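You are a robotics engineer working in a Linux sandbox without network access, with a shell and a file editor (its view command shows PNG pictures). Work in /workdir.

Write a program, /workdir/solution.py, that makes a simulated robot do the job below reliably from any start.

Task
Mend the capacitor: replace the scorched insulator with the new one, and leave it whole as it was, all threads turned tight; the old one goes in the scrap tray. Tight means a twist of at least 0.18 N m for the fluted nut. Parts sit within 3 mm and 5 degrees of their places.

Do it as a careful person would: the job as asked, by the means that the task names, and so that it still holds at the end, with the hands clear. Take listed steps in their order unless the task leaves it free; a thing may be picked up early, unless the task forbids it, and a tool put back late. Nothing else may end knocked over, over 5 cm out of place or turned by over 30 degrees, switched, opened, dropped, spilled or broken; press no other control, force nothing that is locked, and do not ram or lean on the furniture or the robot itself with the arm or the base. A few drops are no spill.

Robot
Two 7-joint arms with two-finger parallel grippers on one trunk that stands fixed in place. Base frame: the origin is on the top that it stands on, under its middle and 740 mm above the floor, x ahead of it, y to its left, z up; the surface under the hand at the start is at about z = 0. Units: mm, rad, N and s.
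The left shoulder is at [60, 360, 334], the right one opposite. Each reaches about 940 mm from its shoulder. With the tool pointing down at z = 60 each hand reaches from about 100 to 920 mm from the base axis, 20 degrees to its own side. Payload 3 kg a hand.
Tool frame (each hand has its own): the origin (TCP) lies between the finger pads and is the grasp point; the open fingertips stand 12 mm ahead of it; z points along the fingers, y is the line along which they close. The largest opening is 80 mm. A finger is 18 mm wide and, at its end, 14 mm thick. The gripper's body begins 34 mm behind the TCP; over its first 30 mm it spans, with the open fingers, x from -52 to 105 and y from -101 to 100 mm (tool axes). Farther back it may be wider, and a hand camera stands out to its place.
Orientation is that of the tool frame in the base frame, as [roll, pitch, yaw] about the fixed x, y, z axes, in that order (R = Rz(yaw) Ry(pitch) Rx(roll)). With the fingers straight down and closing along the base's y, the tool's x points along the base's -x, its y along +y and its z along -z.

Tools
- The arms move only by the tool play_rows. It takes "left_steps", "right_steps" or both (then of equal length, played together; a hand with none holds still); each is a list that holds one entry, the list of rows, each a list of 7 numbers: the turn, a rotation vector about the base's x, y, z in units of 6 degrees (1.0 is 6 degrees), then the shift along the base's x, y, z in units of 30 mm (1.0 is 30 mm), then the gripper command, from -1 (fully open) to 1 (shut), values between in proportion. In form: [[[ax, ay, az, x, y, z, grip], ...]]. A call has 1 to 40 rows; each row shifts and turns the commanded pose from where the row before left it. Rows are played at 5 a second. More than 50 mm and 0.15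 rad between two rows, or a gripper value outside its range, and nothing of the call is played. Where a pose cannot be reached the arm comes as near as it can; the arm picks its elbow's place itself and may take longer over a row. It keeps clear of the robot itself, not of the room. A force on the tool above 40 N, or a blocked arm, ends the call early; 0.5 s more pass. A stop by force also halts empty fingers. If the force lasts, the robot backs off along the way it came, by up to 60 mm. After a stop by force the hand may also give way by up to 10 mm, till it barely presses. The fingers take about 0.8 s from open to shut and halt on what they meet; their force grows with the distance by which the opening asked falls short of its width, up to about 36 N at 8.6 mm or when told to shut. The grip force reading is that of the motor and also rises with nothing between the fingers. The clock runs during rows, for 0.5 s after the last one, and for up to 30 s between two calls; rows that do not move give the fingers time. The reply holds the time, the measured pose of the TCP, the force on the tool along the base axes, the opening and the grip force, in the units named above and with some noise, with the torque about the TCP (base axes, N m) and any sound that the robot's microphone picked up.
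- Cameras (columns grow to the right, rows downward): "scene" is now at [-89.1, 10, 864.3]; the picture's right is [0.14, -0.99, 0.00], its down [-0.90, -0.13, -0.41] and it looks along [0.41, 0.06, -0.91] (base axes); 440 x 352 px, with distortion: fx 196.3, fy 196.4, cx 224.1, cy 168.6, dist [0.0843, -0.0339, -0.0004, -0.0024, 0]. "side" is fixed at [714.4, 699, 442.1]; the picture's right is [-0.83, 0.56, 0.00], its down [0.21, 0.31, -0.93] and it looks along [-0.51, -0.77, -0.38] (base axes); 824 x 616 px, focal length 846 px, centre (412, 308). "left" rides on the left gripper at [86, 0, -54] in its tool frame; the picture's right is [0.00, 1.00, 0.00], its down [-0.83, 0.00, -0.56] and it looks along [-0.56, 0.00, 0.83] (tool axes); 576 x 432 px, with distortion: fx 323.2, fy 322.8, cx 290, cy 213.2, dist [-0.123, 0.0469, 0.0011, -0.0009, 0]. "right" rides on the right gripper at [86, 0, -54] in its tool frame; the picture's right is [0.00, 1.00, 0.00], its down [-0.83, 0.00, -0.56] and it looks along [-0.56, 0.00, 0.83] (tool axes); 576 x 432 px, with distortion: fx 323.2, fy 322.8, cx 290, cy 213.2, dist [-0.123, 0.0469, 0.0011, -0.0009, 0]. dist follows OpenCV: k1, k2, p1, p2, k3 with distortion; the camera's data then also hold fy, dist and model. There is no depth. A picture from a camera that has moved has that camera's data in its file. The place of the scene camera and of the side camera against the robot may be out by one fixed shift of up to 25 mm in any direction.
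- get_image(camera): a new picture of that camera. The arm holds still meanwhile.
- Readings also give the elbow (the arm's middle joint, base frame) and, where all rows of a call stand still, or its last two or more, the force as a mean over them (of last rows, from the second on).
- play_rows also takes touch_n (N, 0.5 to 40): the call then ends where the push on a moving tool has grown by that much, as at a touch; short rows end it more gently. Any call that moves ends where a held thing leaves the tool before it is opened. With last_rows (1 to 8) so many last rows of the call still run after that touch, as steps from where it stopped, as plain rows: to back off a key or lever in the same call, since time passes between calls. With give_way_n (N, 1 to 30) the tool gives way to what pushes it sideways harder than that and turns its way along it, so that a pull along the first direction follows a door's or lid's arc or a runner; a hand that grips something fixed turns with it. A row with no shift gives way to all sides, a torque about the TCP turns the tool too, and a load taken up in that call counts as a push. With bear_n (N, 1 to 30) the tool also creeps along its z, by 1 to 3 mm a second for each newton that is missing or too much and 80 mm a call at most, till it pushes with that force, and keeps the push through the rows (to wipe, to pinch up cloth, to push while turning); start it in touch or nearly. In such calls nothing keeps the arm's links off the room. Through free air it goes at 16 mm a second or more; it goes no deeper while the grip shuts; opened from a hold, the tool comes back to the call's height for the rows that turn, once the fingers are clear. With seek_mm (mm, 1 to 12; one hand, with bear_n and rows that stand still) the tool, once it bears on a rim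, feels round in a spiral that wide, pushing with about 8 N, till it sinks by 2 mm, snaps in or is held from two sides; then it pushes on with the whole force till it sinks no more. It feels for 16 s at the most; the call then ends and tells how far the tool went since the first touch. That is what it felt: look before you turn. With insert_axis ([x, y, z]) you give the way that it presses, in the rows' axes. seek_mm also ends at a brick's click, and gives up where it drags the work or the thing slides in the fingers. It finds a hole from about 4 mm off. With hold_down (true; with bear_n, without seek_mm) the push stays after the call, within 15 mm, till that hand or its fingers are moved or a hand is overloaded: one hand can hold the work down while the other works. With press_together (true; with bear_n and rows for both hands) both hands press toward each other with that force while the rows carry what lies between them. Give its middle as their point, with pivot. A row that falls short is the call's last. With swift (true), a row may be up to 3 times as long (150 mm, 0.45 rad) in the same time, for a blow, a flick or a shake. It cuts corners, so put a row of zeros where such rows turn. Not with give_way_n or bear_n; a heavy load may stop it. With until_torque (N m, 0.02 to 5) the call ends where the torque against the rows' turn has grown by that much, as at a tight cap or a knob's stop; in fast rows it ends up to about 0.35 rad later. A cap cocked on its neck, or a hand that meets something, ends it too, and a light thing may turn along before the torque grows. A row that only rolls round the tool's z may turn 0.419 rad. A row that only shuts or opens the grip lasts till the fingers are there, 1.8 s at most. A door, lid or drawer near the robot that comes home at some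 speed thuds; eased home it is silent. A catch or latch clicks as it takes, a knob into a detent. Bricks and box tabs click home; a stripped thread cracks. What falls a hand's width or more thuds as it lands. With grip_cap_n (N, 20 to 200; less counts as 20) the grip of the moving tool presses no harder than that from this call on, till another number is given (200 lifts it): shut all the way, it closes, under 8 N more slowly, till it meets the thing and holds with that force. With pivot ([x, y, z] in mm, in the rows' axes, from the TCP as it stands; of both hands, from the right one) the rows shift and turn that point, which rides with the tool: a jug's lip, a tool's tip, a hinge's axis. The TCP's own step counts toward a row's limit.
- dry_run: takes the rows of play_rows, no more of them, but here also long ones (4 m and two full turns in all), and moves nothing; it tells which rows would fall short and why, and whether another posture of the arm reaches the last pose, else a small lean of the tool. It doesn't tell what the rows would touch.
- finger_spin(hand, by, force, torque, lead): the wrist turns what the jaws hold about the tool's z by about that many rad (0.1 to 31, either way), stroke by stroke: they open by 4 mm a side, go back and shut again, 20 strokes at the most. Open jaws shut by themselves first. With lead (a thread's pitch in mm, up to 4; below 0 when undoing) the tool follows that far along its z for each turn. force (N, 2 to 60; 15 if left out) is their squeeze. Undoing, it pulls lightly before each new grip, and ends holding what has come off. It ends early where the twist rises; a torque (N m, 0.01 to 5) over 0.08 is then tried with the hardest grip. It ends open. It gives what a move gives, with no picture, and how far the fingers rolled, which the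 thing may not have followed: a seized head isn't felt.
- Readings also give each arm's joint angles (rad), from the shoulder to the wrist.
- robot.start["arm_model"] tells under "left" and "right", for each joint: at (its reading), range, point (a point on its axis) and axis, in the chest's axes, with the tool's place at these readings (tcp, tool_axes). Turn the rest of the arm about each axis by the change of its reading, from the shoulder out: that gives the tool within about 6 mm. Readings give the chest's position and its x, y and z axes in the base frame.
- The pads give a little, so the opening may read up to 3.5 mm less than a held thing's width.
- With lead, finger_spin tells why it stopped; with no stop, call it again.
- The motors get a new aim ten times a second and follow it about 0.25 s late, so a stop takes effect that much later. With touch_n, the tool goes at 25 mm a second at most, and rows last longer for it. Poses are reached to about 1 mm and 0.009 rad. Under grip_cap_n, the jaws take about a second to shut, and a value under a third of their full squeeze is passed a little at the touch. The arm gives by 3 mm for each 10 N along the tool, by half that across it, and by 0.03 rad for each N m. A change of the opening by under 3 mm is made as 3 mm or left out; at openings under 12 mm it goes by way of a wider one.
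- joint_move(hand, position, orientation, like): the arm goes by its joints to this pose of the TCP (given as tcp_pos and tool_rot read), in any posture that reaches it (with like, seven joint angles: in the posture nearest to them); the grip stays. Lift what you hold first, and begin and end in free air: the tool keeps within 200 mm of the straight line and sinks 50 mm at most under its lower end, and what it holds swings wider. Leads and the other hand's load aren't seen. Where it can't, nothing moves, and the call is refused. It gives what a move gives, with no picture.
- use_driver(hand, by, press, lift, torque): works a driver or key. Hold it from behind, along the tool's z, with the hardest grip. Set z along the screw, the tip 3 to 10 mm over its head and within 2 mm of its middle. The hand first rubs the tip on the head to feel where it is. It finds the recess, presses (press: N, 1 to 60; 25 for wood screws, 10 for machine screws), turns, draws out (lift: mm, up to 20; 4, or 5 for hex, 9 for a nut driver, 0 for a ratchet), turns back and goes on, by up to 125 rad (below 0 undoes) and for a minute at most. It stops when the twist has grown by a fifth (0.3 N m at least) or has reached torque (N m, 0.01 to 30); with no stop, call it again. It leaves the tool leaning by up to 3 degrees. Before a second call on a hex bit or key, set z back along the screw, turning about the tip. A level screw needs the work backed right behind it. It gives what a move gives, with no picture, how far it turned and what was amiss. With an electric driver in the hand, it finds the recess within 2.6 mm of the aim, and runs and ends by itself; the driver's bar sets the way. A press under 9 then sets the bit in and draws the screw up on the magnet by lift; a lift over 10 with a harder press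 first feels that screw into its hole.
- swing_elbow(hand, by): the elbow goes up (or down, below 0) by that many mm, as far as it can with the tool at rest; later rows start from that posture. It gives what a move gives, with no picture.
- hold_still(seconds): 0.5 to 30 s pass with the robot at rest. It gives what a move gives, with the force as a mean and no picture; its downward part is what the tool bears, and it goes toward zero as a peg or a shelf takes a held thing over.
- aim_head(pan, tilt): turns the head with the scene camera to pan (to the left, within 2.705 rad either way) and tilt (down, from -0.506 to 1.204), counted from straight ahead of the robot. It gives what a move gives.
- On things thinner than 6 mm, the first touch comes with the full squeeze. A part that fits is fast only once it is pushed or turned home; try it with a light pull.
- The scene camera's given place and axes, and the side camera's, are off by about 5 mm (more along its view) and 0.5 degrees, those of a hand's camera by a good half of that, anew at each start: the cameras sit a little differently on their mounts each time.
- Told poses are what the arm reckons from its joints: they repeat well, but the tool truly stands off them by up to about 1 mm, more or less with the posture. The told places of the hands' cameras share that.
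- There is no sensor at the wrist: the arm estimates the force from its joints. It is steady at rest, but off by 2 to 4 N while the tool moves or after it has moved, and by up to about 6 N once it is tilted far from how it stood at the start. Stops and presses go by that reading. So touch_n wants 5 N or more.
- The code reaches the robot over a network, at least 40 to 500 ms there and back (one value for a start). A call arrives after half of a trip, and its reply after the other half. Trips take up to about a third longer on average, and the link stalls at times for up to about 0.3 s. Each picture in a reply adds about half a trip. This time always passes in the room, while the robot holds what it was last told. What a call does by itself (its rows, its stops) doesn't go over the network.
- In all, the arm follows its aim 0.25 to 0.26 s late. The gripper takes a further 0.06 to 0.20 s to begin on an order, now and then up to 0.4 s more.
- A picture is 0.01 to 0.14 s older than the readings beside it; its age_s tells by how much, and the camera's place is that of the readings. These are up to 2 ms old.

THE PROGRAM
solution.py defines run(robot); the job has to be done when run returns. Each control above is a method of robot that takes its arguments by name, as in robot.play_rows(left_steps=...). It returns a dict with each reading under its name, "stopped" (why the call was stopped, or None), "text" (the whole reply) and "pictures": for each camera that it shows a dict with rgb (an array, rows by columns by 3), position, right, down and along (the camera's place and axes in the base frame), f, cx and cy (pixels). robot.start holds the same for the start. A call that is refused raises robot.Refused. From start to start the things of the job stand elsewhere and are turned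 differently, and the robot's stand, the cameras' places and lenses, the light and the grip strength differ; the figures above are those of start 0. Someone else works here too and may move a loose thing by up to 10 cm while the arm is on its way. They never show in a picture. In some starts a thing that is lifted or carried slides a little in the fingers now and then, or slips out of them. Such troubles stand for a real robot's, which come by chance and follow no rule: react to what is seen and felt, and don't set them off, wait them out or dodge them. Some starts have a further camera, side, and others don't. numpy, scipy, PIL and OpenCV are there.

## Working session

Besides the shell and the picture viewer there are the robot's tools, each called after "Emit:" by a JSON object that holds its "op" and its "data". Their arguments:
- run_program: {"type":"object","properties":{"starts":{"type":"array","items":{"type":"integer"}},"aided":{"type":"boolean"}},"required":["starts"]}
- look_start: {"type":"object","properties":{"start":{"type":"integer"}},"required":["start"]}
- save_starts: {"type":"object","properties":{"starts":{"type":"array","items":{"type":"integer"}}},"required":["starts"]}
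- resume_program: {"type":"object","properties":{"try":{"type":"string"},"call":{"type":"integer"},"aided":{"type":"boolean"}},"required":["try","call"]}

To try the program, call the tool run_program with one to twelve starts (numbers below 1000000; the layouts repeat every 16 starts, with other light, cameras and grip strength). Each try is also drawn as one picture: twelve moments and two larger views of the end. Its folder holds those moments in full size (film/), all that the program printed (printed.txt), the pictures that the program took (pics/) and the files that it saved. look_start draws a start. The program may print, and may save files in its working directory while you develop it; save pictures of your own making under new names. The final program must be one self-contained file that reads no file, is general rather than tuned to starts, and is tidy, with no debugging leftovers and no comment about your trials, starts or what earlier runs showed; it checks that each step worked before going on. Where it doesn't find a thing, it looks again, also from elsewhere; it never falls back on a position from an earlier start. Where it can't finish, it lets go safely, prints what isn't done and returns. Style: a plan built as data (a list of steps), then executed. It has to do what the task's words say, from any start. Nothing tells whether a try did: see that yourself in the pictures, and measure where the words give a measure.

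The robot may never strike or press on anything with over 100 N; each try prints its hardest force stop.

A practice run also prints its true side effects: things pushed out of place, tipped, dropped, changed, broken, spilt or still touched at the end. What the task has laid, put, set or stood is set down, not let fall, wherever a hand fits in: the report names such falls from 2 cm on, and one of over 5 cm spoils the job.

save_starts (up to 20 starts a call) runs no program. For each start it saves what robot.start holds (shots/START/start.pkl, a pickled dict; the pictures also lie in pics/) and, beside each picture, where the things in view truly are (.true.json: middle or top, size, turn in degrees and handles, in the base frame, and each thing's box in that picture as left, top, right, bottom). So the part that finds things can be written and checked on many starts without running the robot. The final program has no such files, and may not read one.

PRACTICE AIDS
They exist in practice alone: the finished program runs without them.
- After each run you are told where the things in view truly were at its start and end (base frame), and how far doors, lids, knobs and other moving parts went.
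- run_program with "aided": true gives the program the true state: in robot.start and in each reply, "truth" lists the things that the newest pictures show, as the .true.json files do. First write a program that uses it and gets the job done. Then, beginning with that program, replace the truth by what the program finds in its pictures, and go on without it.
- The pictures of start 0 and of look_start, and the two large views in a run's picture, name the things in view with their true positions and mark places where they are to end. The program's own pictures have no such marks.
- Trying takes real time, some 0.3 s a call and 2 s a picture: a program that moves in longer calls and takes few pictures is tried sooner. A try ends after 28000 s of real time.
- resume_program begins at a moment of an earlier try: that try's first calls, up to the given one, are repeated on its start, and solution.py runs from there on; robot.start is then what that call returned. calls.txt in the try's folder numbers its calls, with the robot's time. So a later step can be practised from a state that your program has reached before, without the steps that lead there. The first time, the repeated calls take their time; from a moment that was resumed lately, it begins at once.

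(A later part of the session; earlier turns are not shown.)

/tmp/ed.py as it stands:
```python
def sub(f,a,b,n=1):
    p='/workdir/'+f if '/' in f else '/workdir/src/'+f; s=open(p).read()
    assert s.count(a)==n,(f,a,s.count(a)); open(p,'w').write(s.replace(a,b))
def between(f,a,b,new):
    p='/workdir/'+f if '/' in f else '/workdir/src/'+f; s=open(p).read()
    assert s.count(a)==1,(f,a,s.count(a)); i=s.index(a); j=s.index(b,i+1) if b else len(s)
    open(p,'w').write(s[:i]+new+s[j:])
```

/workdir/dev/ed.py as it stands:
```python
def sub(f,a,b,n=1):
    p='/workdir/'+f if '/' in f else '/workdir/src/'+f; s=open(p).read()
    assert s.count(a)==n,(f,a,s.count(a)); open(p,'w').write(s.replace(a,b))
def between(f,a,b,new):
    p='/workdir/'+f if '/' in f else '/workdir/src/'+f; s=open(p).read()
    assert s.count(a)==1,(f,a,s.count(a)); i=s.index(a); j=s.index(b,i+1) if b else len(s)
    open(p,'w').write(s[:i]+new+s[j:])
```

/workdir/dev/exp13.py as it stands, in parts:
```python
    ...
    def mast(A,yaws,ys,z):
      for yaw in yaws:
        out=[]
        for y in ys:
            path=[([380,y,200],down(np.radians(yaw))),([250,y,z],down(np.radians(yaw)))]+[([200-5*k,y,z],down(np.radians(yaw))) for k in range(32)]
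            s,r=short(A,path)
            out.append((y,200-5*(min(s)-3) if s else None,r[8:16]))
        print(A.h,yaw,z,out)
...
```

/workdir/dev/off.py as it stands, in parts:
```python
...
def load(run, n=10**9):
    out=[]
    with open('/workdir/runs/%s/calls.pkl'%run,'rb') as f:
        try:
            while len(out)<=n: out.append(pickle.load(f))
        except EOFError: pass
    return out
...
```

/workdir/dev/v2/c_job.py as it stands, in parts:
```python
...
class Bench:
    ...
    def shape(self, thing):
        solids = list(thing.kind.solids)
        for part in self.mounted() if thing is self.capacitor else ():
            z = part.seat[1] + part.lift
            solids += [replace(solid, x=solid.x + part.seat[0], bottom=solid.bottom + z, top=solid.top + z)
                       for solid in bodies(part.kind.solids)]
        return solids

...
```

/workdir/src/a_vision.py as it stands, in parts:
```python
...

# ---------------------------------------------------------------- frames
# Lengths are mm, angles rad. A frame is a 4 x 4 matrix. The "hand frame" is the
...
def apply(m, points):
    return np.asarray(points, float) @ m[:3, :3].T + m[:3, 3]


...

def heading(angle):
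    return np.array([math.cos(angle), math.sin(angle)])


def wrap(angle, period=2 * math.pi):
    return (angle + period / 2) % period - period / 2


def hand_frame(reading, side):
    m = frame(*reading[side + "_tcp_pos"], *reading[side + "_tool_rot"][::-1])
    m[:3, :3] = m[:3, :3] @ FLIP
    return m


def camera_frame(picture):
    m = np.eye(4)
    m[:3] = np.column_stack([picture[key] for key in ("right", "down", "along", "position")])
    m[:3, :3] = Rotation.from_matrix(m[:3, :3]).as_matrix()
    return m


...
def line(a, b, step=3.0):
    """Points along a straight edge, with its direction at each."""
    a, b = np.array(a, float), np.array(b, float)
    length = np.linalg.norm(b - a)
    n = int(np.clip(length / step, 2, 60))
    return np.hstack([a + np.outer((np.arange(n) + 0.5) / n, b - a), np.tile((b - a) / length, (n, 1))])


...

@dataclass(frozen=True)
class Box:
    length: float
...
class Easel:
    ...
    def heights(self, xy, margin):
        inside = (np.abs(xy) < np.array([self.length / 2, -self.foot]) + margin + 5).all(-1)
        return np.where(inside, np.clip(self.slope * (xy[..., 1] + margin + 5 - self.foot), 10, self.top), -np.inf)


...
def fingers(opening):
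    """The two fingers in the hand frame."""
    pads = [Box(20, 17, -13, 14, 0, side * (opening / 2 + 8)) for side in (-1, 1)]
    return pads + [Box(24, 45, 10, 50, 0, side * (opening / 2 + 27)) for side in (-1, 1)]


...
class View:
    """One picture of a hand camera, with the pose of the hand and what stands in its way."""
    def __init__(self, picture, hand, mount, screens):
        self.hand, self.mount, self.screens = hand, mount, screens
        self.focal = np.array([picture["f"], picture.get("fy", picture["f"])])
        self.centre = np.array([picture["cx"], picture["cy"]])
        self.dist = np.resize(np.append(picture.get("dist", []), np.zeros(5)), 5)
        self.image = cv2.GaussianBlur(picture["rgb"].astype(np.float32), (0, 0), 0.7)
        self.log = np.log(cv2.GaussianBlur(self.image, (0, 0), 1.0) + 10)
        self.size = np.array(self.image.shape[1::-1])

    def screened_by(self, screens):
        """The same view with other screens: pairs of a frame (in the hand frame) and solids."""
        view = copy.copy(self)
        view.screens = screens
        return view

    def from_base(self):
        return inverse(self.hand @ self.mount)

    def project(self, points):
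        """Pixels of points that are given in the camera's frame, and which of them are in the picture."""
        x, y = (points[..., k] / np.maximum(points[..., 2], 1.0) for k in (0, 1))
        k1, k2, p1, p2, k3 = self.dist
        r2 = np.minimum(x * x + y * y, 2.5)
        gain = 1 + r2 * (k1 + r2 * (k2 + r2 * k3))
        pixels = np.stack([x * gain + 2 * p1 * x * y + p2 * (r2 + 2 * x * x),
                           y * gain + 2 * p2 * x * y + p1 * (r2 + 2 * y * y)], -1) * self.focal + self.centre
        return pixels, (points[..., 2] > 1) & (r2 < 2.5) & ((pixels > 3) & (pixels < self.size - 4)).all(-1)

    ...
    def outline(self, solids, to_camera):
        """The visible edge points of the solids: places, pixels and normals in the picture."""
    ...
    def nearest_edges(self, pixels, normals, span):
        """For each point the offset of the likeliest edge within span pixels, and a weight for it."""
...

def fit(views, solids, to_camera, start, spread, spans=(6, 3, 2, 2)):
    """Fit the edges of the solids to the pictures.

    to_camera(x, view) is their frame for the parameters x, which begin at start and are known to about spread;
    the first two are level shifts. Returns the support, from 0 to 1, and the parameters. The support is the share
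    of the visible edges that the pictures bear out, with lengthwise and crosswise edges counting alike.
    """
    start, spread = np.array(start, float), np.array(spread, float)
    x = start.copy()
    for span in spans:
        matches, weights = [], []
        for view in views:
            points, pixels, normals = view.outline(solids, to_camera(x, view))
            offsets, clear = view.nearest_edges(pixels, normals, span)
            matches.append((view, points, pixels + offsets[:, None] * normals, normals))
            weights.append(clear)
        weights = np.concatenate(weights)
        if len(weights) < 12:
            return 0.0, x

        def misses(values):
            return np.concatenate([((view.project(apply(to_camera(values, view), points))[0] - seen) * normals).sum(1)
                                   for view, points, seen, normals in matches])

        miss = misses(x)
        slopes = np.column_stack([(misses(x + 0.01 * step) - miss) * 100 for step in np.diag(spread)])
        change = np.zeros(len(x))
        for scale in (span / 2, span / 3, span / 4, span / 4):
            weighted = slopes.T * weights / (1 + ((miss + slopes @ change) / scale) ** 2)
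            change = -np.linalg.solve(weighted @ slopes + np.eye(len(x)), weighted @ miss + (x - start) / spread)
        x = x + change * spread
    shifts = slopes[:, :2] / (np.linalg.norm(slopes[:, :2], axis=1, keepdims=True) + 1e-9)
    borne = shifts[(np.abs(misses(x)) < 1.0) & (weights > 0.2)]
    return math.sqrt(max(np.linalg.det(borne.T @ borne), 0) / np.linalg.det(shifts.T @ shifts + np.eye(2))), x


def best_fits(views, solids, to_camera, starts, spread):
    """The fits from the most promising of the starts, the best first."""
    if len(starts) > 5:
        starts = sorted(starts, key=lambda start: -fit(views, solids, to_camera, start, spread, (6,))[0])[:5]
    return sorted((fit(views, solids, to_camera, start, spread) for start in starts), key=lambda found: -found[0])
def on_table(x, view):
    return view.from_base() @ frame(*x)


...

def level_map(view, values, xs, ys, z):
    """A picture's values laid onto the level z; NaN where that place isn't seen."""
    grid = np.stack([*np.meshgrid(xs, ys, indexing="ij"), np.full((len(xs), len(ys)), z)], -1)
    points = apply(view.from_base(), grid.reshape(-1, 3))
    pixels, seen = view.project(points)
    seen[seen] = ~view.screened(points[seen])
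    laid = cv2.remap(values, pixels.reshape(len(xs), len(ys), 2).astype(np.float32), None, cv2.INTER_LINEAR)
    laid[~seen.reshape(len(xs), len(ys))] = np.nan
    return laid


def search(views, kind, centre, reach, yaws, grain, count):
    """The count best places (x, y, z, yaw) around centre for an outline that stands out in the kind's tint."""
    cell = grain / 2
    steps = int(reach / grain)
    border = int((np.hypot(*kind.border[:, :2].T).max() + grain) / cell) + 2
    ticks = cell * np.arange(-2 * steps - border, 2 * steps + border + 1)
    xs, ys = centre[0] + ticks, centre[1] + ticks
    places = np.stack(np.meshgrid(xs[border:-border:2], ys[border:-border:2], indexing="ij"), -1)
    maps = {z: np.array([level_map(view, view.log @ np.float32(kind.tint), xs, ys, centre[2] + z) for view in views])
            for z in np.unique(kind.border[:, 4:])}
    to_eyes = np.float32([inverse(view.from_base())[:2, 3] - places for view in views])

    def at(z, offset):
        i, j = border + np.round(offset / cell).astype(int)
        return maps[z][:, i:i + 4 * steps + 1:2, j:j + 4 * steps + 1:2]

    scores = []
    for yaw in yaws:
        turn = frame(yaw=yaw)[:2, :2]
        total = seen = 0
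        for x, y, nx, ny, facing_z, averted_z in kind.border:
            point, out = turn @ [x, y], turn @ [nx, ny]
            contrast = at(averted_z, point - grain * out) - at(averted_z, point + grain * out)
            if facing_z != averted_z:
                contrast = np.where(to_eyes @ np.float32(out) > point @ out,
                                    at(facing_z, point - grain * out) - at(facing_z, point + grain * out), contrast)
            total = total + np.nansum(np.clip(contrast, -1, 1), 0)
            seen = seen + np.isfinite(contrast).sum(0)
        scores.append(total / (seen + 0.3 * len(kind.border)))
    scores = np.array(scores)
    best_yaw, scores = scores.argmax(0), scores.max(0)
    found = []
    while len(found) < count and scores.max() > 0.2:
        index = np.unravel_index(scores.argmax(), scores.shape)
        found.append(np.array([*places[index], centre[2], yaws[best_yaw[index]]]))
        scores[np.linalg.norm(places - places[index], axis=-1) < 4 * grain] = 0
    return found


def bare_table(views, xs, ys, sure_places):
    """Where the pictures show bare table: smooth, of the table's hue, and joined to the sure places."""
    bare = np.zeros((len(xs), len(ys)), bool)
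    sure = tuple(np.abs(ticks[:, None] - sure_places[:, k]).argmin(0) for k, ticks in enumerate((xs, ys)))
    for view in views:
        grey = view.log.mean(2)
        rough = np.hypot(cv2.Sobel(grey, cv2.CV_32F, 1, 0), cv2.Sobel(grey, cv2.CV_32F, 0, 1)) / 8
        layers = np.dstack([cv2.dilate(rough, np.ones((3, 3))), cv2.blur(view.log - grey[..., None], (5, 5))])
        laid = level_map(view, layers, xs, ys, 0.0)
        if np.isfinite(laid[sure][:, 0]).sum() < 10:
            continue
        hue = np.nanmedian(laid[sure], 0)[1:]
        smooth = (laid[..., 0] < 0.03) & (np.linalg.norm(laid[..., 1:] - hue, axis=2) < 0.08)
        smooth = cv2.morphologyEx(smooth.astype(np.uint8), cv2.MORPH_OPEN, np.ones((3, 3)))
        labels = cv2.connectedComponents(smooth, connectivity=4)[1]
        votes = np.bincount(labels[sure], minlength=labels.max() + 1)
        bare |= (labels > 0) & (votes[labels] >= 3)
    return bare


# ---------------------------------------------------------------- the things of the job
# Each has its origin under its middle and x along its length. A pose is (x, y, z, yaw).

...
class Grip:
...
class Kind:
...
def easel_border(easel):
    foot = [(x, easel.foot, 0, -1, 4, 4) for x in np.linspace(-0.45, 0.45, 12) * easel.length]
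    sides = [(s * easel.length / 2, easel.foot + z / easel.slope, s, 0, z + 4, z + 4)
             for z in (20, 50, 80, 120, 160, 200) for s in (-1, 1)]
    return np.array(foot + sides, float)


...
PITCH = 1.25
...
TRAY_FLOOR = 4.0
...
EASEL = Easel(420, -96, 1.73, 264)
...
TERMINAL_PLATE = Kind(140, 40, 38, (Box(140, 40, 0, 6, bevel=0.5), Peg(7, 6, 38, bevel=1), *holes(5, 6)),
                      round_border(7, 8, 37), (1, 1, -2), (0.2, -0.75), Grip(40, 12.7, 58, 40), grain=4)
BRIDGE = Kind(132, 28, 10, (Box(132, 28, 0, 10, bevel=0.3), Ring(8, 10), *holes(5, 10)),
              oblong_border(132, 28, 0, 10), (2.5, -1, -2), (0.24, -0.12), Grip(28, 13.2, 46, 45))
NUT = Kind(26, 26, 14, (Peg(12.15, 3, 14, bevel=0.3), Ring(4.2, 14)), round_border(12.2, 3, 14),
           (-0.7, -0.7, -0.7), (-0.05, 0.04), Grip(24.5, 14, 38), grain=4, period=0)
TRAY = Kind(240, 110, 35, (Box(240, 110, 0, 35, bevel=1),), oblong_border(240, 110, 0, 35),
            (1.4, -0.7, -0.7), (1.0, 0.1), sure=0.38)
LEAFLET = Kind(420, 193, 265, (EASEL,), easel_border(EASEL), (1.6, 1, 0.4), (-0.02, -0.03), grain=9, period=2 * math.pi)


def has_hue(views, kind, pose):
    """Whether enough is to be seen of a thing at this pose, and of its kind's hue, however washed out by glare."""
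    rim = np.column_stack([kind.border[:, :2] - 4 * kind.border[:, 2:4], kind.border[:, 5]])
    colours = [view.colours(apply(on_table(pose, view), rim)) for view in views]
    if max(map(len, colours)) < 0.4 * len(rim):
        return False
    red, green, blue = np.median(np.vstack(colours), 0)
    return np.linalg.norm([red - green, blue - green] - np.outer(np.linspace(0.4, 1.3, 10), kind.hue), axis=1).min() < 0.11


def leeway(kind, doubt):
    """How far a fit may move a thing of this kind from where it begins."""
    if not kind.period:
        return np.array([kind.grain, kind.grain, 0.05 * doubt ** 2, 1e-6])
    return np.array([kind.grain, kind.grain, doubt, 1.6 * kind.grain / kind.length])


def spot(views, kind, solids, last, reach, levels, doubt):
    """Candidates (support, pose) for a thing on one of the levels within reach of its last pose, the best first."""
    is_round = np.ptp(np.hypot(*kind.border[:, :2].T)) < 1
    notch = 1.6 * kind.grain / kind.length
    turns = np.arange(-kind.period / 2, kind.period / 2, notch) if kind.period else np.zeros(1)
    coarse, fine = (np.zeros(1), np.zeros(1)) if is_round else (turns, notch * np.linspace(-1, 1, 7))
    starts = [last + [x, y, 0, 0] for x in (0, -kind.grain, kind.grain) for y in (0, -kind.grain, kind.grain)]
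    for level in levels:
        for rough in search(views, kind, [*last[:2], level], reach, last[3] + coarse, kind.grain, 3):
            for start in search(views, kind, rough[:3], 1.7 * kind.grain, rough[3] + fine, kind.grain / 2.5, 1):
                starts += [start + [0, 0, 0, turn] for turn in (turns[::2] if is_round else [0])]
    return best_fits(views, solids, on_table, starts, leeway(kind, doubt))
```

```bash
cd /workdir && grep -h -A3 "NOTE" runs/019_start{6,12,3}/log.txt | cut -c1-200 | head -30; echo; for s in 7 10 13; do echo "== $s"; grep -E "recognise|SETBACK|=====" runs/019_start$s/log.txt | head -24 | cut -c1-190 | grep -E "False|SETBACK" | head -5; done
```

```text
 123  251.7   NOTE ['right hand out of reach, approached as far as the arm can: row 11 (row 11: the arm would meet the other arm; short by 9.0 mm and 0.0 rad)']
 123  251.7   SETBACK the right arm fell short of its goal
 123  251.7 recover()
 123  251.7 unscrew(second nut)
--
 126  254.7   NOTE ['right hand out of reach, approached as far as the arm can: row 1 (row 1: the arm would meet the other arm; short by 9.0 mm and 0.0 rad)']
 126  254.7   SETBACK the right arm fell short of its goal
 126  254.7 recover()
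 126  254.7 unscrew(second nut)
--
 129  257.6   NOTE ['right hand out of reach, approached as far as the arm can: row 1 (row 1: the arm would meet the other arm; short by 8.0 mm and 0.0 rad)']
 129  257.6   SETBACK the right arm fell short of its goal
 129  257.6 recover()
 129  257.6 unscrew(second nut)
--
 132  260.6   NOTE ['right hand out of reach, approached as far as the arm can: row 1 (row 1: the arm would meet the other arm; short by 8.0 mm and 0.0 rad)']
 132  260.6   SETBACK the right arm fell short of its goal
 132  260.6 recover()
 132  260.6 unscrew(second nut)
--
 135  263.6   NOTE ['right hand out of reach, approached as far as the arm can: row 1 (row 1: the arm would meet the other arm; short by 8.0 mm and 0.0 rad)']
 135  263.6   SETBACK the right arm fell short of its goal
 135  263.6 recover()
 135  263.6 unscrew(second nut)
--
 138  266.5   NOTE ['right hand out of reach, approached as far as the arm can: row 1 (row 1: the arm would meet the other arm; short by 8.0 mm and 0.0 rad)']
 138  266.5   SETBACK the right arm fell short of its goal
 138  266.5 recover()
 139  267.8 NOTE ['right hand out of reach, approached as far as the arm can: row 1 (row 1: the arm would meet the other arm; short by 19.0 mm and 0.0 rad)']
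 139  267.8 END real 379

== 7
  17   26.9  recognise(capacitor,(view,view,view,view),reach=420) -> False 0.45[531.8 -8.1 2.6 -2.991] 0.43[473.9 62.1 -2.5 -1.527] 
  17   26.9  SETBACK not found: capacitor
  29   46.6  recognise(capacitor,(view,view,view,view),reach=420) -> False 0.44[474.1 40.6 -1.1 -1.516] 0.41[473.6 64.9 -0.6 -1.498] 
  29   46.6  SETBACK not found: capacitor
  42   63.2  recognise(capacitor,(view,view,view,view),reach=420) -> False 0.44[532.3 -8.4 2.5 -3.006] 0.42[476.7 29.7 -1.0 -1.502] 
== 10
  46   76.7  recognise(new insulator,(view,view,view,view),reach=420) -> False 0.73[566.9 29.2 0.3 -0.023] 0.70[490.6 238.0 14.1 -1.595] 
  46   76.7  SETBACK not found: new insulator
== 13
  44   67.3  recognise(capacitor,(view,view,view,view),reach=420) -> False 0.66[300.7 153.0 -4.4 -1.920] 0.36[229.7 120.9 -1.0 -0.349] TRUE d=[-0.2 -0. ] dz=0 dyaw=-1 tilt=0
  44   67.3  SETBACK not found: capacitor
```

```bash
cd /workdir && cat > dev/t9.py <<'E'
exec(open('dev/off.py').read())
best=[]
for s in range(16):
    st=pickle.load(open(f'shots/{s}/start.pkl','rb'))
    for cam in ('side','scene'):
        if cam not in st['pictures']: continue
        p=st['pictures'][cam]; v=View(p,np.eye(4),camera_frame(p),[])
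        for h in ('left','right'):
            H=hand_frame(st,h); c=apply(v.from_base(),H[:3,3]); px,ins=v.project(c[None])
            d=(H[:3,3]-p['position']); d/=np.linalg.norm(d)
            if ins[0] and 40<px[0][1]: best.append((abs(d@H[:3,0])*p['f']/c[2],s,cam,h,d@H[:3,0]))
best.sort(reverse=True); print(best[:4])
tiles=[]
for _,s,cam,h,_ in best[:3]:
    st=pickle.load(open(f'shots/{s}/start.pkl','rb')); p=st['pictures'][cam]; v=View(p,np.eye(4),camera_frame(p),[]); H=hand_frame(st,h)
    ys,zs=np.arange(-120,120,0.4),np.arange(110,-30,-0.4)
    G=np.stack([0*ys[None]+0*zs[:,None],ys[None]+0*zs[:,None],zs[:,None]+0*ys[None]],-1)
    px,_=v.project(apply(v.from_base()@H,G))
    im=cv2.remap(p['rgb'][...,::-1].copy(),px.astype(np.float32),None,cv2.INTER_CUBIC)
    for y in range(-120,120,20): cv2.line(im,(int((y+120)/.4),0),(int((y+120)/.4),350),(0,255,255) if y else (0,0,255),1)
    for z in range(-20,110,20): cv2.line(im,(0,int((110-z)/.4)),(600,int((110-z)/.4)),(0,255,255) if z else (0,0,255),1)
    tiles.append(im)
cv2.imwrite('pics/finger.png',np.hstack(tiles))
E
python3 dev/t9.py
```

```text
[(np.float64(1.1128027720593066), 0, 'side', 'left', np.float64(-0.6239308831513845)), (np.float64(0.8506339236579991), 10, 'side', 'left', np.float64(0.6888083224859401)), (np.float64(0.7591368995715023), 15, 'side', 'right', np.float64(0.7594310650771909)), (np.float64(0.7536764340089069), 7, 'side', 'right', np.float64(0.8090619446274584))]
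```

View /workdir/pics/finger.png

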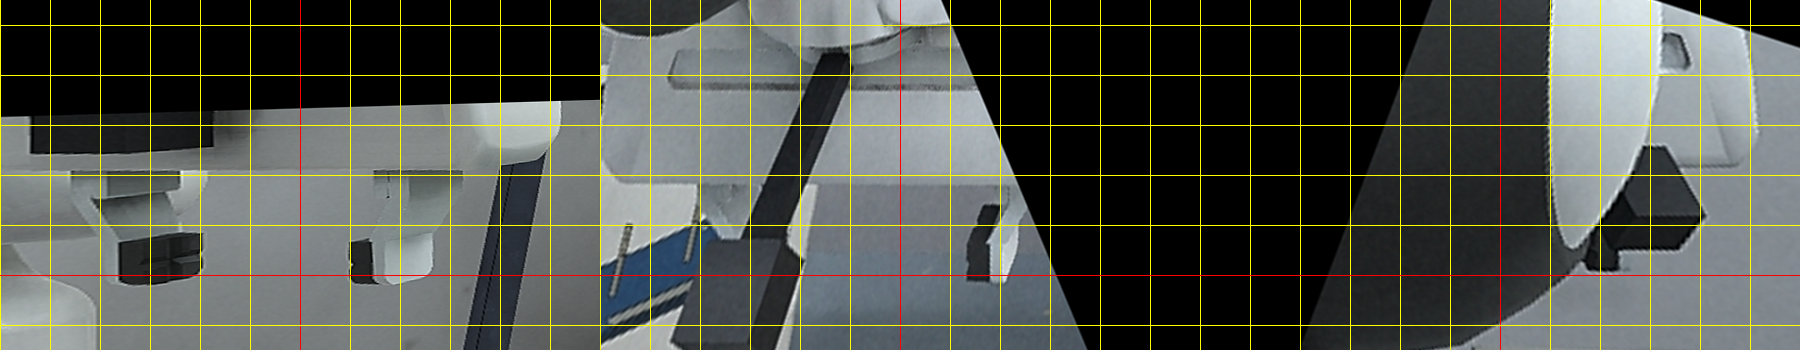

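```bash
cd /workdir && mkdir -p dev/v4 && cp src/*.py dev/harness.py dev/v4/ && cat > /tmp/edit_a.py <<'E'
exec(open('/workdir/dev/ed.py').read())
F='a_vision.py'
between(F,'# ---------------------------------------------------------------- frames','def heading(angle):','''# ---------------------------------------------------------------- poses and frames
# Lengths are mm, angles rad. A pose is (x, y, z, yaw, pitch, roll), and its frame a 4 x 4 matrix.
# The "hand frame" is the tool frame turned so that z points up and the hand camera looks along +x.

UP, TURN = np.eye(6)[2:4]
FLIP = np.diag([-1.0, 1.0, -1.0, 1.0])


def pose_at(x=0.0, y=0.0, z=0.0, yaw=0.0, pitch=0.0, roll=0.0):
    """A pose, or an array of poses."""
    return np.stack(np.broadcast_arrays(x, y, z, yaw, pitch, roll), -1).astype(float)


def at_height(pose, z):
    return pose + (z - pose[2]) * UP


def frame(poses):
    x, y, z, *angles = np.moveaxis(poses, -1, 0)
    (cy, cp, cr), (sy, sp, sr), nil = np.cos(angles), np.sin(angles), 0 * x
    return np.moveaxis(np.array([[cy * cp, cy * sp * sr - sy * cr, cy * sp * cr + sy * sr, x],
                                 [sy * cp, sy * sp * sr + cy * cr, sy * sp * cr - cy * sr, y],
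                                 [-sp, cp * sr, cp * cr, z], [nil, nil, nil, nil + 1]]), (0, 1), (-2, -1))


def pose_from(m, near_yaw=0.0):
    """The pose of a frame, with the yaw wound as near to near_yaw as whole turns allow."""
    yaw = near_yaw + wrap(np.arctan2(m[..., 1, 0], m[..., 0, 0]) - near_yaw)
    return pose_at(*np.moveaxis(m[..., :3, 3], -1, 0), yaw,
                   -np.arcsin(m[..., 2, 0]), np.arctan2(m[..., 2, 1], m[..., 2, 2]))


def compose(poses, offsets):
    """What lies at the offsets in the frames of the poses."""
    return pose_from(frame(poses) @ frame(offsets), poses[..., 3] + offsets[..., 3])


def relative(pose, other):
    """The offset at which the other pose lies in the frame of the pose."""
    return pose_from(inverse(frame(pose)) @ frame(other), other[3] - pose[3])


def apply(m, points):
    return np.asarray(points, float) @ m[:3, :3].T + m[:3, 3]


def spread_out(poses, points):
    """For each of the poses, where points (xy or xyz) lie that are given in its frame."""
    m, n = frame(poses), points.shape[1]
    return points @ m[..., :n, :n].swapaxes(-1, -2) + m[..., None, :n, 3]


def inverse(m):
    return np.linalg.inv(m)


def distance(a, b):
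    """How far apart two points or poses are, as seen from above."""
    return np.linalg.norm(a[..., :2] - b[..., :2], axis=-1)


def lattice(*axes):
    return np.stack(np.meshgrid(*axes, indexing="ij"), -1).reshape(-1, len(axes)).astype(float)


def ticks(low, high, step):
    return np.linspace(low, high, math.ceil((high - low) / step) + 1)


''')
between(F,'def hand_frame(reading, side):','def camera_frame','''def hand_frame(reading, side):
    return frame(pose_at(*reading[side + "_tcp_pos"], *reading[side + "_tool_rot"][::-1])) @ FLIP


''')
sub(F,'''@dataclass(frozen=True)
class Peg:''','''class Tub(Box):
    """A box with thin walls that is open at the top."""

    def heights(self, xy, margin):
        return np.where(np.isfinite(super().heights(xy, -3 - margin)), TRAY_FLOOR, super().heights(xy, margin))


@dataclass(frozen=True)
class Peg:''')
sub(F,'''        inside = (np.abs(xy) < np.array([self.length / 2, -self.foot]) + margin + 5).all(-1)
        return np.where(inside, np.clip(self.slope * (xy[..., 1] + margin + 5 - self.foot), 10, self.top), -np.inf)''',
'''        inside = (np.abs(xy) < np.array([self.length / 2, -self.foot]) + margin).all(-1)
        return np.where(inside, np.clip(self.slope * (xy[..., 1] + margin - self.foot), 10, self.top), -np.inf)''')
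sub(F,'''        self.hand, self.mount, self.screens = hand, mount, screens
''','''        self.hand, self.mount, self.screens = hand, mount, screens
        self.from_base = inverse(hand @ mount)
''')
between(F,'    def screened_by(self, screens):','    def project(self','''    def screened_by(self, screens):
        """The same view with more screens: pairs of a frame (in the hand frame) and solids."""
        view = copy.copy(self)
        view.screens = self.screens + screens
        return view

''')
between(F,'def fit(views,','def level_map','''def fit(views, solids, to_camera, start, spread, spans=(6, 3, 2, 2)):
    """Fit the edges of the solids to the pictures.

    to_camera(x, view) is their frame for the parameters x, which begin at start and are known to about spread;
    the first two are level shifts. Returns the support, from 0 to 1, and the parameters. The support is the share
    of the visible edges that the pictures bear out, with lengthwise and crosswise edges counting alike.
    """
    steps = np.diag(spread)[np.flatnonzero(spread)]
    moved = np.zeros(len(steps))
    for span in spans:
        x, matches, weights, slack = start + moved @ steps, [], [], []
        for view in views:
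            m = to_camera(x, view)
            points, pixels, normals = view.outline(solids, m)
            offsets, clear = view.nearest_edges(pixels, normals, span)
            matches.append((view, points, pixels + offsets[:, None] * normals, normals))
            weights.append(clear)
            slack.append(np.clip(0.6 * view.focal[0] / apply(m, points)[:, 2], 1.0, 1.8))
        weights = np.concatenate(weights)
        if len(weights) < 12:
            return 0.0, x

        def misses(values):
            return np.concatenate([((view.project(apply(to_camera(values, view), points))[0] - seen) * normals).sum(1)
                                   for view, points, seen, normals in matches])

        miss = misses(x)
        slopes = np.column_stack([(misses(x + 0.01 * step) - miss) * 100 for step in steps])
        change = np.zeros(len(steps))
        for scale in (span / 2, span / 3, span / 4, span / 4):
            weighted = slopes.T * weights / (1 + ((miss + slopes @ change) / scale) ** 2)
            change = -np.linalg.solve(weighted @ slopes + np.eye(len(steps)), weighted @ miss + moved)
        moved += change
    x = start + moved @ steps
    shifts = slopes[:, :2] / (np.linalg.norm(slopes[:, :2], axis=1, keepdims=True) + 1e-9)
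    borne = shifts[(np.abs(misses(x)) < np.concatenate(slack)) & (weights > 0.2)]
    return math.sqrt(max(np.linalg.det(borne.T @ borne), 0) / np.linalg.det(shifts.T @ shifts + np.eye(2))), x


def best_fits(views, solids, to_camera, starts, spread):
    """The fits from the most promising of the starts, the best first."""
    if len(starts) > 5:
        starts = sorted(starts, key=lambda start: -fit(views, solids, to_camera, start, spread, (6,))[0])[:5]
    return sorted((fit(views, solids, to_camera, start, spread) for start in starts), key=lambda found: -found[0])


def on_table(pose, view):
    return view.from_base @ frame(pose)


def in_hand(pose, view):
    return inverse(view.mount) @ frame(pose)


''')
s=open('/workdir/src/'+F).read().replace('view.from_base()','view.from_base'); open('/workdir/src/'+F,'w').write(s)
sub(F,'"""The count best places (x, y, z, yaw) around centre','"""The count best poses around centre')
sub(F,'''    ticks = cell * np.arange(-2 * steps - border, 2 * steps + border + 1)
    xs, ys = centre[0] + ticks, centre[1] + ticks
''','''    xs, ys = centre[:2, None] + cell * np.arange(-2 * steps - border, 2 * steps + border + 1)
''')
sub(F,'turn = frame(yaw=yaw)[:2, :2]','turn = frame(yaw * TURN)[:2, :2]')
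sub(F,'found.append(np.array([*places[index], centre[2], yaws[best_yaw[index]]]))','found.append(pose_at(*places[index], centre[2], yaws[best_yaw[index]]))')
sub(F,'scores[np.linalg.norm(places - places[index], axis=-1) < 4 * grain] = 0','scores[distance(places, places[index]) < 4 * grain] = 0')
sub(F,'np.abs(ticks[:, None] - sure_places[:, k]).argmin(0) for k, ticks in enumerate((xs, ys))','np.abs(axis[:, None] - sure_places[:, k]).argmin(0) for k, axis in enumerate((xs, ys))')
sub(F,'# Each has its origin under its middle and x along its length. A pose is (x, y, z, yaw).','# Each has its origin under its middle and x along its length.')
sub(F,'Grip(40, 12.7, 58, 40)','Grip(40, 12.9, 50, 40)')
sub(F,'Grip(28, 13.2, 46, 45)','Grip(28, 13.8, 40, 45)')
sub(F,'(Box(240, 110, 0, 35, bevel=1),)','(Tub(240, 110, 0, 35, bevel=1),)')
sub(F,'''LEAFLET = Kind(420, 193, 265, (EASEL,), easel_border(EASEL), (1.6, 1, 0.4), (-0.02, -0.03), grain=9, period=2 * math.pi)''',
'''LEAFLET = Kind(420, 193, 265, (EASEL,), easel_border(EASEL), (1.6, 1, 0.4), (-0.02, -0.03),
               grain=9, period=2 * math.pi)''')
between(F,'def has_hue',None,'''def has_hue(views, kind, pose):
    """Whether enough is to be seen of a thing at this pose, and of its kind's hue, however washed out by glare."""
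    rim = np.column_stack([kind.border[:, :2] - 4 * kind.border[:, 2:4], kind.border[:, 5]])
    colours = [view.colours(apply(on_table(pose, view), rim)) for view in views]
    if max(map(len, colours)) < 0.4 * len(rim):
        return False
    red, green, blue = np.median(np.vstack(colours), 0)
    shades = np.outer(np.linspace(0.4, 1.3, 10), kind.hue)
    return np.linalg.norm([red - green, blue - green] - shades, axis=1).min() < 0.11


def leeway(kind, doubt):
    """How far a fit may move a thing of this kind from where it begins."""
    if not kind.period:
        return pose_at(kind.grain, kind.grain, 0.05 * doubt ** 2)
    return pose_at(kind.grain, kind.grain, doubt, 1.6 * kind.grain / kind.length)


def likely_poses(views, kind, middle, reach, count):
    """Level poses at the height of middle and within reach of it at which the views suggest such a thing."""
    is_round = np.ptp(np.hypot(*kind.border[:, :2].T)) < 1
    notch = 1.6 * kind.grain / kind.length
    turns = np.arange(-kind.period / 2, kind.period / 2, notch) if kind.period else np.zeros(1)
    coarse, fine = (np.zeros(1), np.zeros(1)) if is_round else (turns, notch * np.linspace(-1, 1, 7))
    return [pose + turn * TURN
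            for rough in search(views, kind, middle, reach, middle[3] + coarse, kind.grain, count)
            for pose in search(views, kind, rough, 1.7 * kind.grain, rough[3] + fine, kind.grain / 2.5, 1)
            for turn in (turns[::2] if is_round else [0])]
''')
E
python3 /tmp/edit_a.py && cat > src/b_arm.py <<'E'
# ---------------------------------------------------------------- the arms
# A place is a pose of the hand frame. Its yaw is not wrapped, as it stands for how far the wrist is wound.

class Setback(Exception):
    """Something went wrong that another go at the step may mend."""


@dataclass(eq=False)
class Thing:
    name: str
    kind: Kind
    seat: tuple = None         # x and z of its place on the chassis
    mounted: bool = False
    lift: float = 0.0          # how far above its seat a mounted nut stands
    pose: np.ndarray = None    # where it was last seen or left
    lost: bool = False         # whether it fell from there and has not been seen since
    fell: bool = False         # whether it lies as it fell
    berth: np.ndarray = None   # the pose on the table that is kept free for it


PARKING_AZIMUTH, PARKING_RADIUS, PARKING_HEIGHT = 1.9, 520.0, 400.0   # of the left hand, about its own base
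FLANGE = np.array([[0.0, 0.0, 207.0]])
# Balls that hold the hand (x, y, z, radius), and points under the forearm, from the flange with x away from the base.
BALLS = np.array([(0, 79, 85, 40), (0, -79, 85, 40), (-82, 0, 85, 40), (0, 0, 109, 72), (0, 0, 210, 61)], float)
FOREARM = np.array([(x, y, z) for x, z in ((50, -60), (0, -60), (-50, -57), (-100, -57), (-150, -57), (-220, -17),
                                           (-300, -7)) for y in (-55, 0, 55)], float)


def pillars_about(left_base):
    """Upright rods with round ends (x, y, bottom, top, radius) that hold the parked left arm and the mast."""
    shoulder = left_base + 80 * heading(PARKING_AZIMUTH - math.pi / 2)
    return np.array([(*left_base, 0, 146, 89), (*left_base, 0, 700, 68), (*shoulder, 330, 408, 59),
                     (0, 0, 0, 6, 76), (-60, 0, 0, 900, 45)])


def paced(path, pace, turn_pace):
    """The path cut into equal rows of at most pace mm and turn_pace rad."""
    path = np.array(path)
    shifts, turns = np.linalg.norm(np.diff(path, axis=0).reshape(-1, 2, 3), axis=2).T
    done = np.concatenate([[0], np.cumsum(np.maximum(shifts / pace, turns / turn_pace) + 1e-6)])
    return [*np.column_stack([np.interp(ticks(0, done[-1], 1)[1:], done, column) for column in path.T])]


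def hand_underside(opening):
    """Points on the underside of the empty hand."""
    fingers_at = [lattice((-9, 0, 9), (-opening / 2 - out, opening / 2 + out), [z])
                  for out, z in ((0, -12), (14, -12), (20, 16), (26, 24))]
    return np.vstack([lattice(ticks(-28, 28, 19), ticks(-101, 101, 17), [35]),
                      lattice(ticks(-105, 45, 19), (-28, 0, 28), [35]), *fingers_at])


def tip_depth(lean):
    """How far the fingertips reach below the TCP when the hand leans by so much."""
    return 12 * np.cos(lean) + 9 * np.abs(np.sin(lean))


class Arm:
    def __init__(self, robot, side):
        start, model = robot.start, robot.start["arm_model"][side]
        self.robot, self.side, self.reading = robot, side, start
        self.shoulder = np.add(start["chest position"], model["point"][0])
        self.sense = model["axis"][0][2]
        self.wrist_range = model["range"][6]
        self.pillars = []
        self.mount = inverse(hand_frame(start, side)) @ camera_frame(start["pictures"][side])
        self.doubt = 8.0     # how far off the camera's mount may be
        self.opening = self.width
        self.load = None     # the thing in the fingers
        self.hold = None     # its pose in the hand frame
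        self.take_bearings()

    # what the arm knows of itself

    @property
    def width(self):
        return self.reading[self.side + "_width"]

    @property
    def place(self):
        hand = hand_frame(self.reading, self.side)
        wrist = self.reading[self.side + "_joint angles"][6]
        return pose_from(hand, self.azimuth(hand[:3, 3]) - self.sense * wrist)

    def take_bearings(self):
        """Go on from the measured pose. The aim that the robot holds is the goal plus a small trim."""
        self.aim, self.goal, self.trim = self.place, self.place, np.zeros(6)

    def azimuth(self, points):
        return np.arctan2(points[..., 1] - self.shoulder[1], points[..., 0] - self.shoulder[0])

    def flanges(self, places):
        """For each place the level pose at the flange whose x points away from the arm's base."""
        points = spread_out(places, FLANGE)[..., 0, :]
        return pose_at(*np.moveaxis(points, -1, 0), self.azimuth(points))

    def leeway(self, places, rise=0.0):
        """By how many mm the places, and all up to rise above them, are in range and clear of the robot itself."""
        if rise:
            return np.min([self.leeway(places + z * UP) for z in ticks(0, rise, 50)], 0)
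        flanges, balls = self.flanges(places), spread_out(places, BALLS[:, :3])
        axis, outward = frame(places)[..., :3, 2], frame(flanges)[..., :3, 0]
        outward = outward - axis * (axis * outward).sum(-1, keepdims=True)
        wrist = flanges[..., :3] - 88 * outward / np.linalg.norm(outward, axis=-1, keepdims=True)
        stretch = np.linalg.norm(wrist - self.shoulder, axis=-1)
        winding = self.sense * (flanges[..., 3] - places[..., 3])
        gaps = [stretch - 209, 700 - stretch, 1000 * (winding - self.wrist_range[0] - 0.25),
                1000 * (self.wrist_range[1] - 0.25 - winding)]
        for pillar in self.pillars:
            beyond = balls[..., 2] - np.clip(balls[..., 2], *pillar[2:4])
            gaps.append((np.hypot(distance(balls, pillar), beyond) - BALLS[:, 3] - pillar[4]).min(-1))
        return np.min(gaps, 0)

    def underside(self):
        """Points on the underside of the hand and of its load."""
        if not self.load:
            return hand_underside(max(self.opening, self.width))
        kind = self.load.kind
        bottom = lattice(*(ticks(-size / 2, size / 2, 15) for size in (kind.length, kind.width)), [0])
        return np.vstack([hand_underside(kind.grip.width), spread_out(self.hold, bottom)])

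    def places_for(self, poses):
        """The places of the hand that put its load at these poses."""
        return compose(poses, relative(self.hold, np.zeros(6)))

    def load_pose(self):
        return compose(self.place, self.hold)

    def curve(self, start, end, bow=0.0, turn_from=0.0, turn_till=1.0):
        """A path that sweeps about the arm's own base, bowed outward by a share of its length."""
        polar = [[distance(place, self.shoulder), self.azimuth(place), place[2]] for place in (start, end)]
        t, (radius, azimuth, z) = np.linspace(0, 1, 60), np.linspace(*polar, 60).T
        radius = radius + bow * distance(start, end) * np.sin(math.pi * t)
        angles = [np.interp(t, [turn_from, turn_till], ends) for ends in zip(start[3:], end[3:])]
        return pose_at(*self.shoulder[:2, None] + radius * heading(azimuth), z, *angles)

    def in_the_open(self, place):
        """The place, moved so far from the rest of the robot that the hand can turn there as it likes."""
        xy = place[:2]
        for *centre, radius in [(*self.shoulder[:2], 190), *self.pillars[:, [0, 1, 4]]] * 3:
            xy = centre + (xy - centre) * max(1, (radius + 130) / np.linalg.norm(xy - centre))
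        return np.array([*xy, *place[2:]])

    def ways_to(self, goal):
        """Some paths to the goal, the plainest first; the last goes by way of the open."""
        ways = [self.curve(self.goal, goal, bow, *timing) for bow in (0, -0.15, 0.15, -0.35)
                for timing in ((0, 1), (0, 0.5), (0.5, 1))]
        out, back = self.in_the_open(self.goal), self.in_the_open(goal)
        detour = [self.in_the_open(place) for place in self.curve(out, back)[1:-1:2]]
        return np.array([*ways, [*np.linspace(self.goal, out, 15), *detour, *np.linspace(back, goal, 16)]])

    # moving

    def rows(self, aims):
        rows, grip = [], float(np.clip(1 - self.opening / 40, -1, 1))
        frames = frame(np.array([self.aim, *aims]))
        for old, new in zip(frames, frames[1:]):
            turn = Rotation.from_matrix(new[:3, :3] @ old[:3, :3].T).as_rotvec(degrees=True)
            rows.append([*map(float, turn / 6), *map(float, (new - old)[:3, 3] / 30), grip])
        return {self.side + "_steps": [rows]}

    def rows_in_reach(self, places):
        """How many of the places, taken in turn, the robot expects to reach."""
        short = re.search(r"fall short: row (\d+)", self.robot.dry_run(**self.rows(places))["text"])
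        return int(short.group(1)) - 1 if short else len(places)

    def play(self, places, **options):
        """Play a row for each place. Returns whether a touch ended the rows."""
        for first in range(0, len(places), 40):
            goals = np.array(places[first:first + 40])
            self.reading = self.robot.play_rows(**self.rows(goals + self.trim), **options)
            self.aim, self.goal = goals[-1] + self.trim, goals[-1]
            stopped, text = self.reading["stopped"], self.reading["text"]
            touched = bool(stopped) and "as much as was asked" in text
            short = "out of reach" in text and np.linalg.norm((self.place - self.goal) * [1, 1, 1, 100, 100, 100]) > 4
            if touched:
                self.aim[2] = self.goal[2] = self.place[2]
                self.trim[2] = 0.0
            elif stopped or short:
                self.take_bearings()
            self.check_load()
            if touched:
                return True
            if stopped or short:
                raise Setback(f"the {self.side} arm was stopped: {stopped or 'out of reach'}")
        return False

    def check_load(self):
        if self.load and (abs(self.width - self.load.kind.grip.width) > 5 or "left the tool" in self.reading["text"]):
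            thing = self.forget_load()
            thing.lost = thing.fell = True
            self.set_jaws(max(thing.kind.grip.width, self.width) + 12)
            raise Setback(f"the {thing.name} slipped out of the fingers")

    def follow(self, *path, pace=28.0):
        """Follow a path through free air, and come to rest. Where the arm falls short, it backs off a little."""
        rows, self.trim = paced([self.goal, *path], pace, 0.14), np.zeros(6)
        try:
            self.play(rows + [path[-1]] * 2)
        except Setback:
            if "out of reach" in self.reading["text"]:
                reached = np.linalg.norm((rows - self.goal) * [1, 1, 1, 200, 200, 200], axis=1).argmin()
                self.play(paced([self.goal, *rows[max(reached - 2, 0):reached + 1][::-1]], pace, 0.14))
            raise
        if np.linalg.norm((self.place - self.goal) * [1, 1, 1, 100, 100, 100]) > 6:
            self.take_bearings()
            raise Setback(f"the {self.side} arm fell short of its goal")

    def settle(self, place, within=0.5):
        """Go to a place nearby, and trim away what the arm misses it by."""
        if np.abs(place - self.goal).max() > 0.001:
            self.play(paced([self.goal, place], 5.0, 0.05))
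        for _ in range(2):
            miss = (place - self.place) * [0.8, 0.8, 0.8, 0.5, 0, 0]
            if np.linalg.norm(miss * [1, 1, 0.7, 50, 0, 0]) < within:
                break
            self.trim = np.clip(self.trim + miss, -pose_at(3, 3, 3, 0.01), pose_at(3, 3, 3, 0.01))
            self.play([place])

    def feel(self, z, pace=5.0, force=8.0):
        """Go straight up or down to z. Returns whether the hand met something on the way."""
        return self.play(paced([self.goal, at_height(self.goal, z)], pace, 1), touch_n=force)

    def touch_down(self, z, early=7.0):
        """Go down till the hand bears on something, which is expected at z. Returns how far above z it stopped."""
        if self.goal[2] > z + early + 2:
            self.feel(z + early)
        for _ in range(4):
            before = self.place[2]
            if not self.feel(z - 9, pace=1.5, force=7) or self.place[2] < z + 1.2 or self.place[2] > before - 0.7:
                break
        return self.place[2] - z

    def seek(self):
        """Bear on a rim and feel round till the load sinks in."""
        self.reading = self.robot.play_rows(**self.rows([self.aim] * 3), bear_n=8, seek_mm=5)
        self.take_bearings()
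        self.check_load()

    def roll(self, yaw, rise=0.0):
        """Roll about the fingers' axis to the yaw, rising a little as a thread would have it."""
        self.play([self.goal, *paced([self.goal, pose_at(*self.goal[:2], self.goal[2] + rise, yaw)], 5.0, 0.4)])

    def spin(self, angle, torque):
        """Let the wrist screw a nut on by the angle. Returns how far it rolled, if the twist rose to the torque."""
        axis = self.goal[:2]
        self.reading = self.robot.finger_spin(hand=self.side, by=float(angle), force=30, torque=torque, lead=PITCH)
        self.take_bearings()
        self.opening, self.goal[:2] = self.width, axis
        rolled = re.search(r"fingers rolled: (-?[\d.]+)", self.reading["text"])
        return abs(float(rolled.group(1))) if rolled and "rose to the torque" in self.reading["text"] else None

    def set_jaws(self, opening):
        self.opening = min(opening, 80.0)
        self.reading = self.robot.play_rows(**self.rows([self.aim]))
        if self.reading["stopped"]:
            self.take_bearings()

    def straighten(self):
        """Bring the elbow back into the plane of shoulder and hand, if it has wandered off. Needs free air."""
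        joints = self.reading[self.side + "_joint angles"]
        if abs(joints[2]) < 0.45:
            return
        azimuth = self.flanges(self.goal)[3]
        like = [self.sense * azimuth, joints[1], 0, joints[3], 0, joints[5], self.sense * (azimuth - self.goal[3])]
        try:
            self.reading = self.robot.joint_move(
                hand=self.side, position=self.goal[:3].tolist(), like=[float(angle) for angle in like],
                orientation=pose_from(frame(self.goal) @ FLIP)[:2:-1].tolist())
        except self.robot.Refused:
            return
        self.aim, self.trim = self.goal.copy(), np.zeros(6)
        if self.reading["stopped"]:
            self.take_bearings()
        self.check_load()

    # holding and seeing

    def shut_on(self, thing):
        for _ in range(2):
            self.set_jaws(0.0)
            if abs(self.width - thing.kind.grip.width) < 3:
                return
        self.set_jaws(max(thing.kind.grip.opening, self.width + 8))
        raise Setback(f"the jaws did not shut on the {thing.name}")

    def take_up(self, thing):
        """Note that the shut jaws now bear the thing; they have drawn it into their middle and square to them."""
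        place, pose = self.place, thing.pose
        if not thing.kind.period:
            pose = compose(pose, (place[3] - pose[3]) * TURN)
        self.load, self.hold = thing, relative(place, pose) * [1, 0, 1, 1, 1, 0]
        self.hold[3] = wrap(math.pi * round(self.hold[3] / math.pi) if thing.kind.grip.play else self.hold[3])
        thing.mounted = thing.fell = False

    def forget_load(self):
        thing, thing.pose = self.load, self.load_pose() * [1, 1, 1, 1, 0, 0]
        self.load = None
        return thing

    def let_go(self, gap=14.0):
        self.set_jaws(self.forget_load().kind.grip.width + gap)

    def look(self):
        picture = self.robot.get_image(camera=self.side)["pictures"][self.side]
        return View(picture, hand_frame(self.reading, self.side), self.mount, [(np.eye(4), fingers(self.width))])
E
```

```text
(no output)
```

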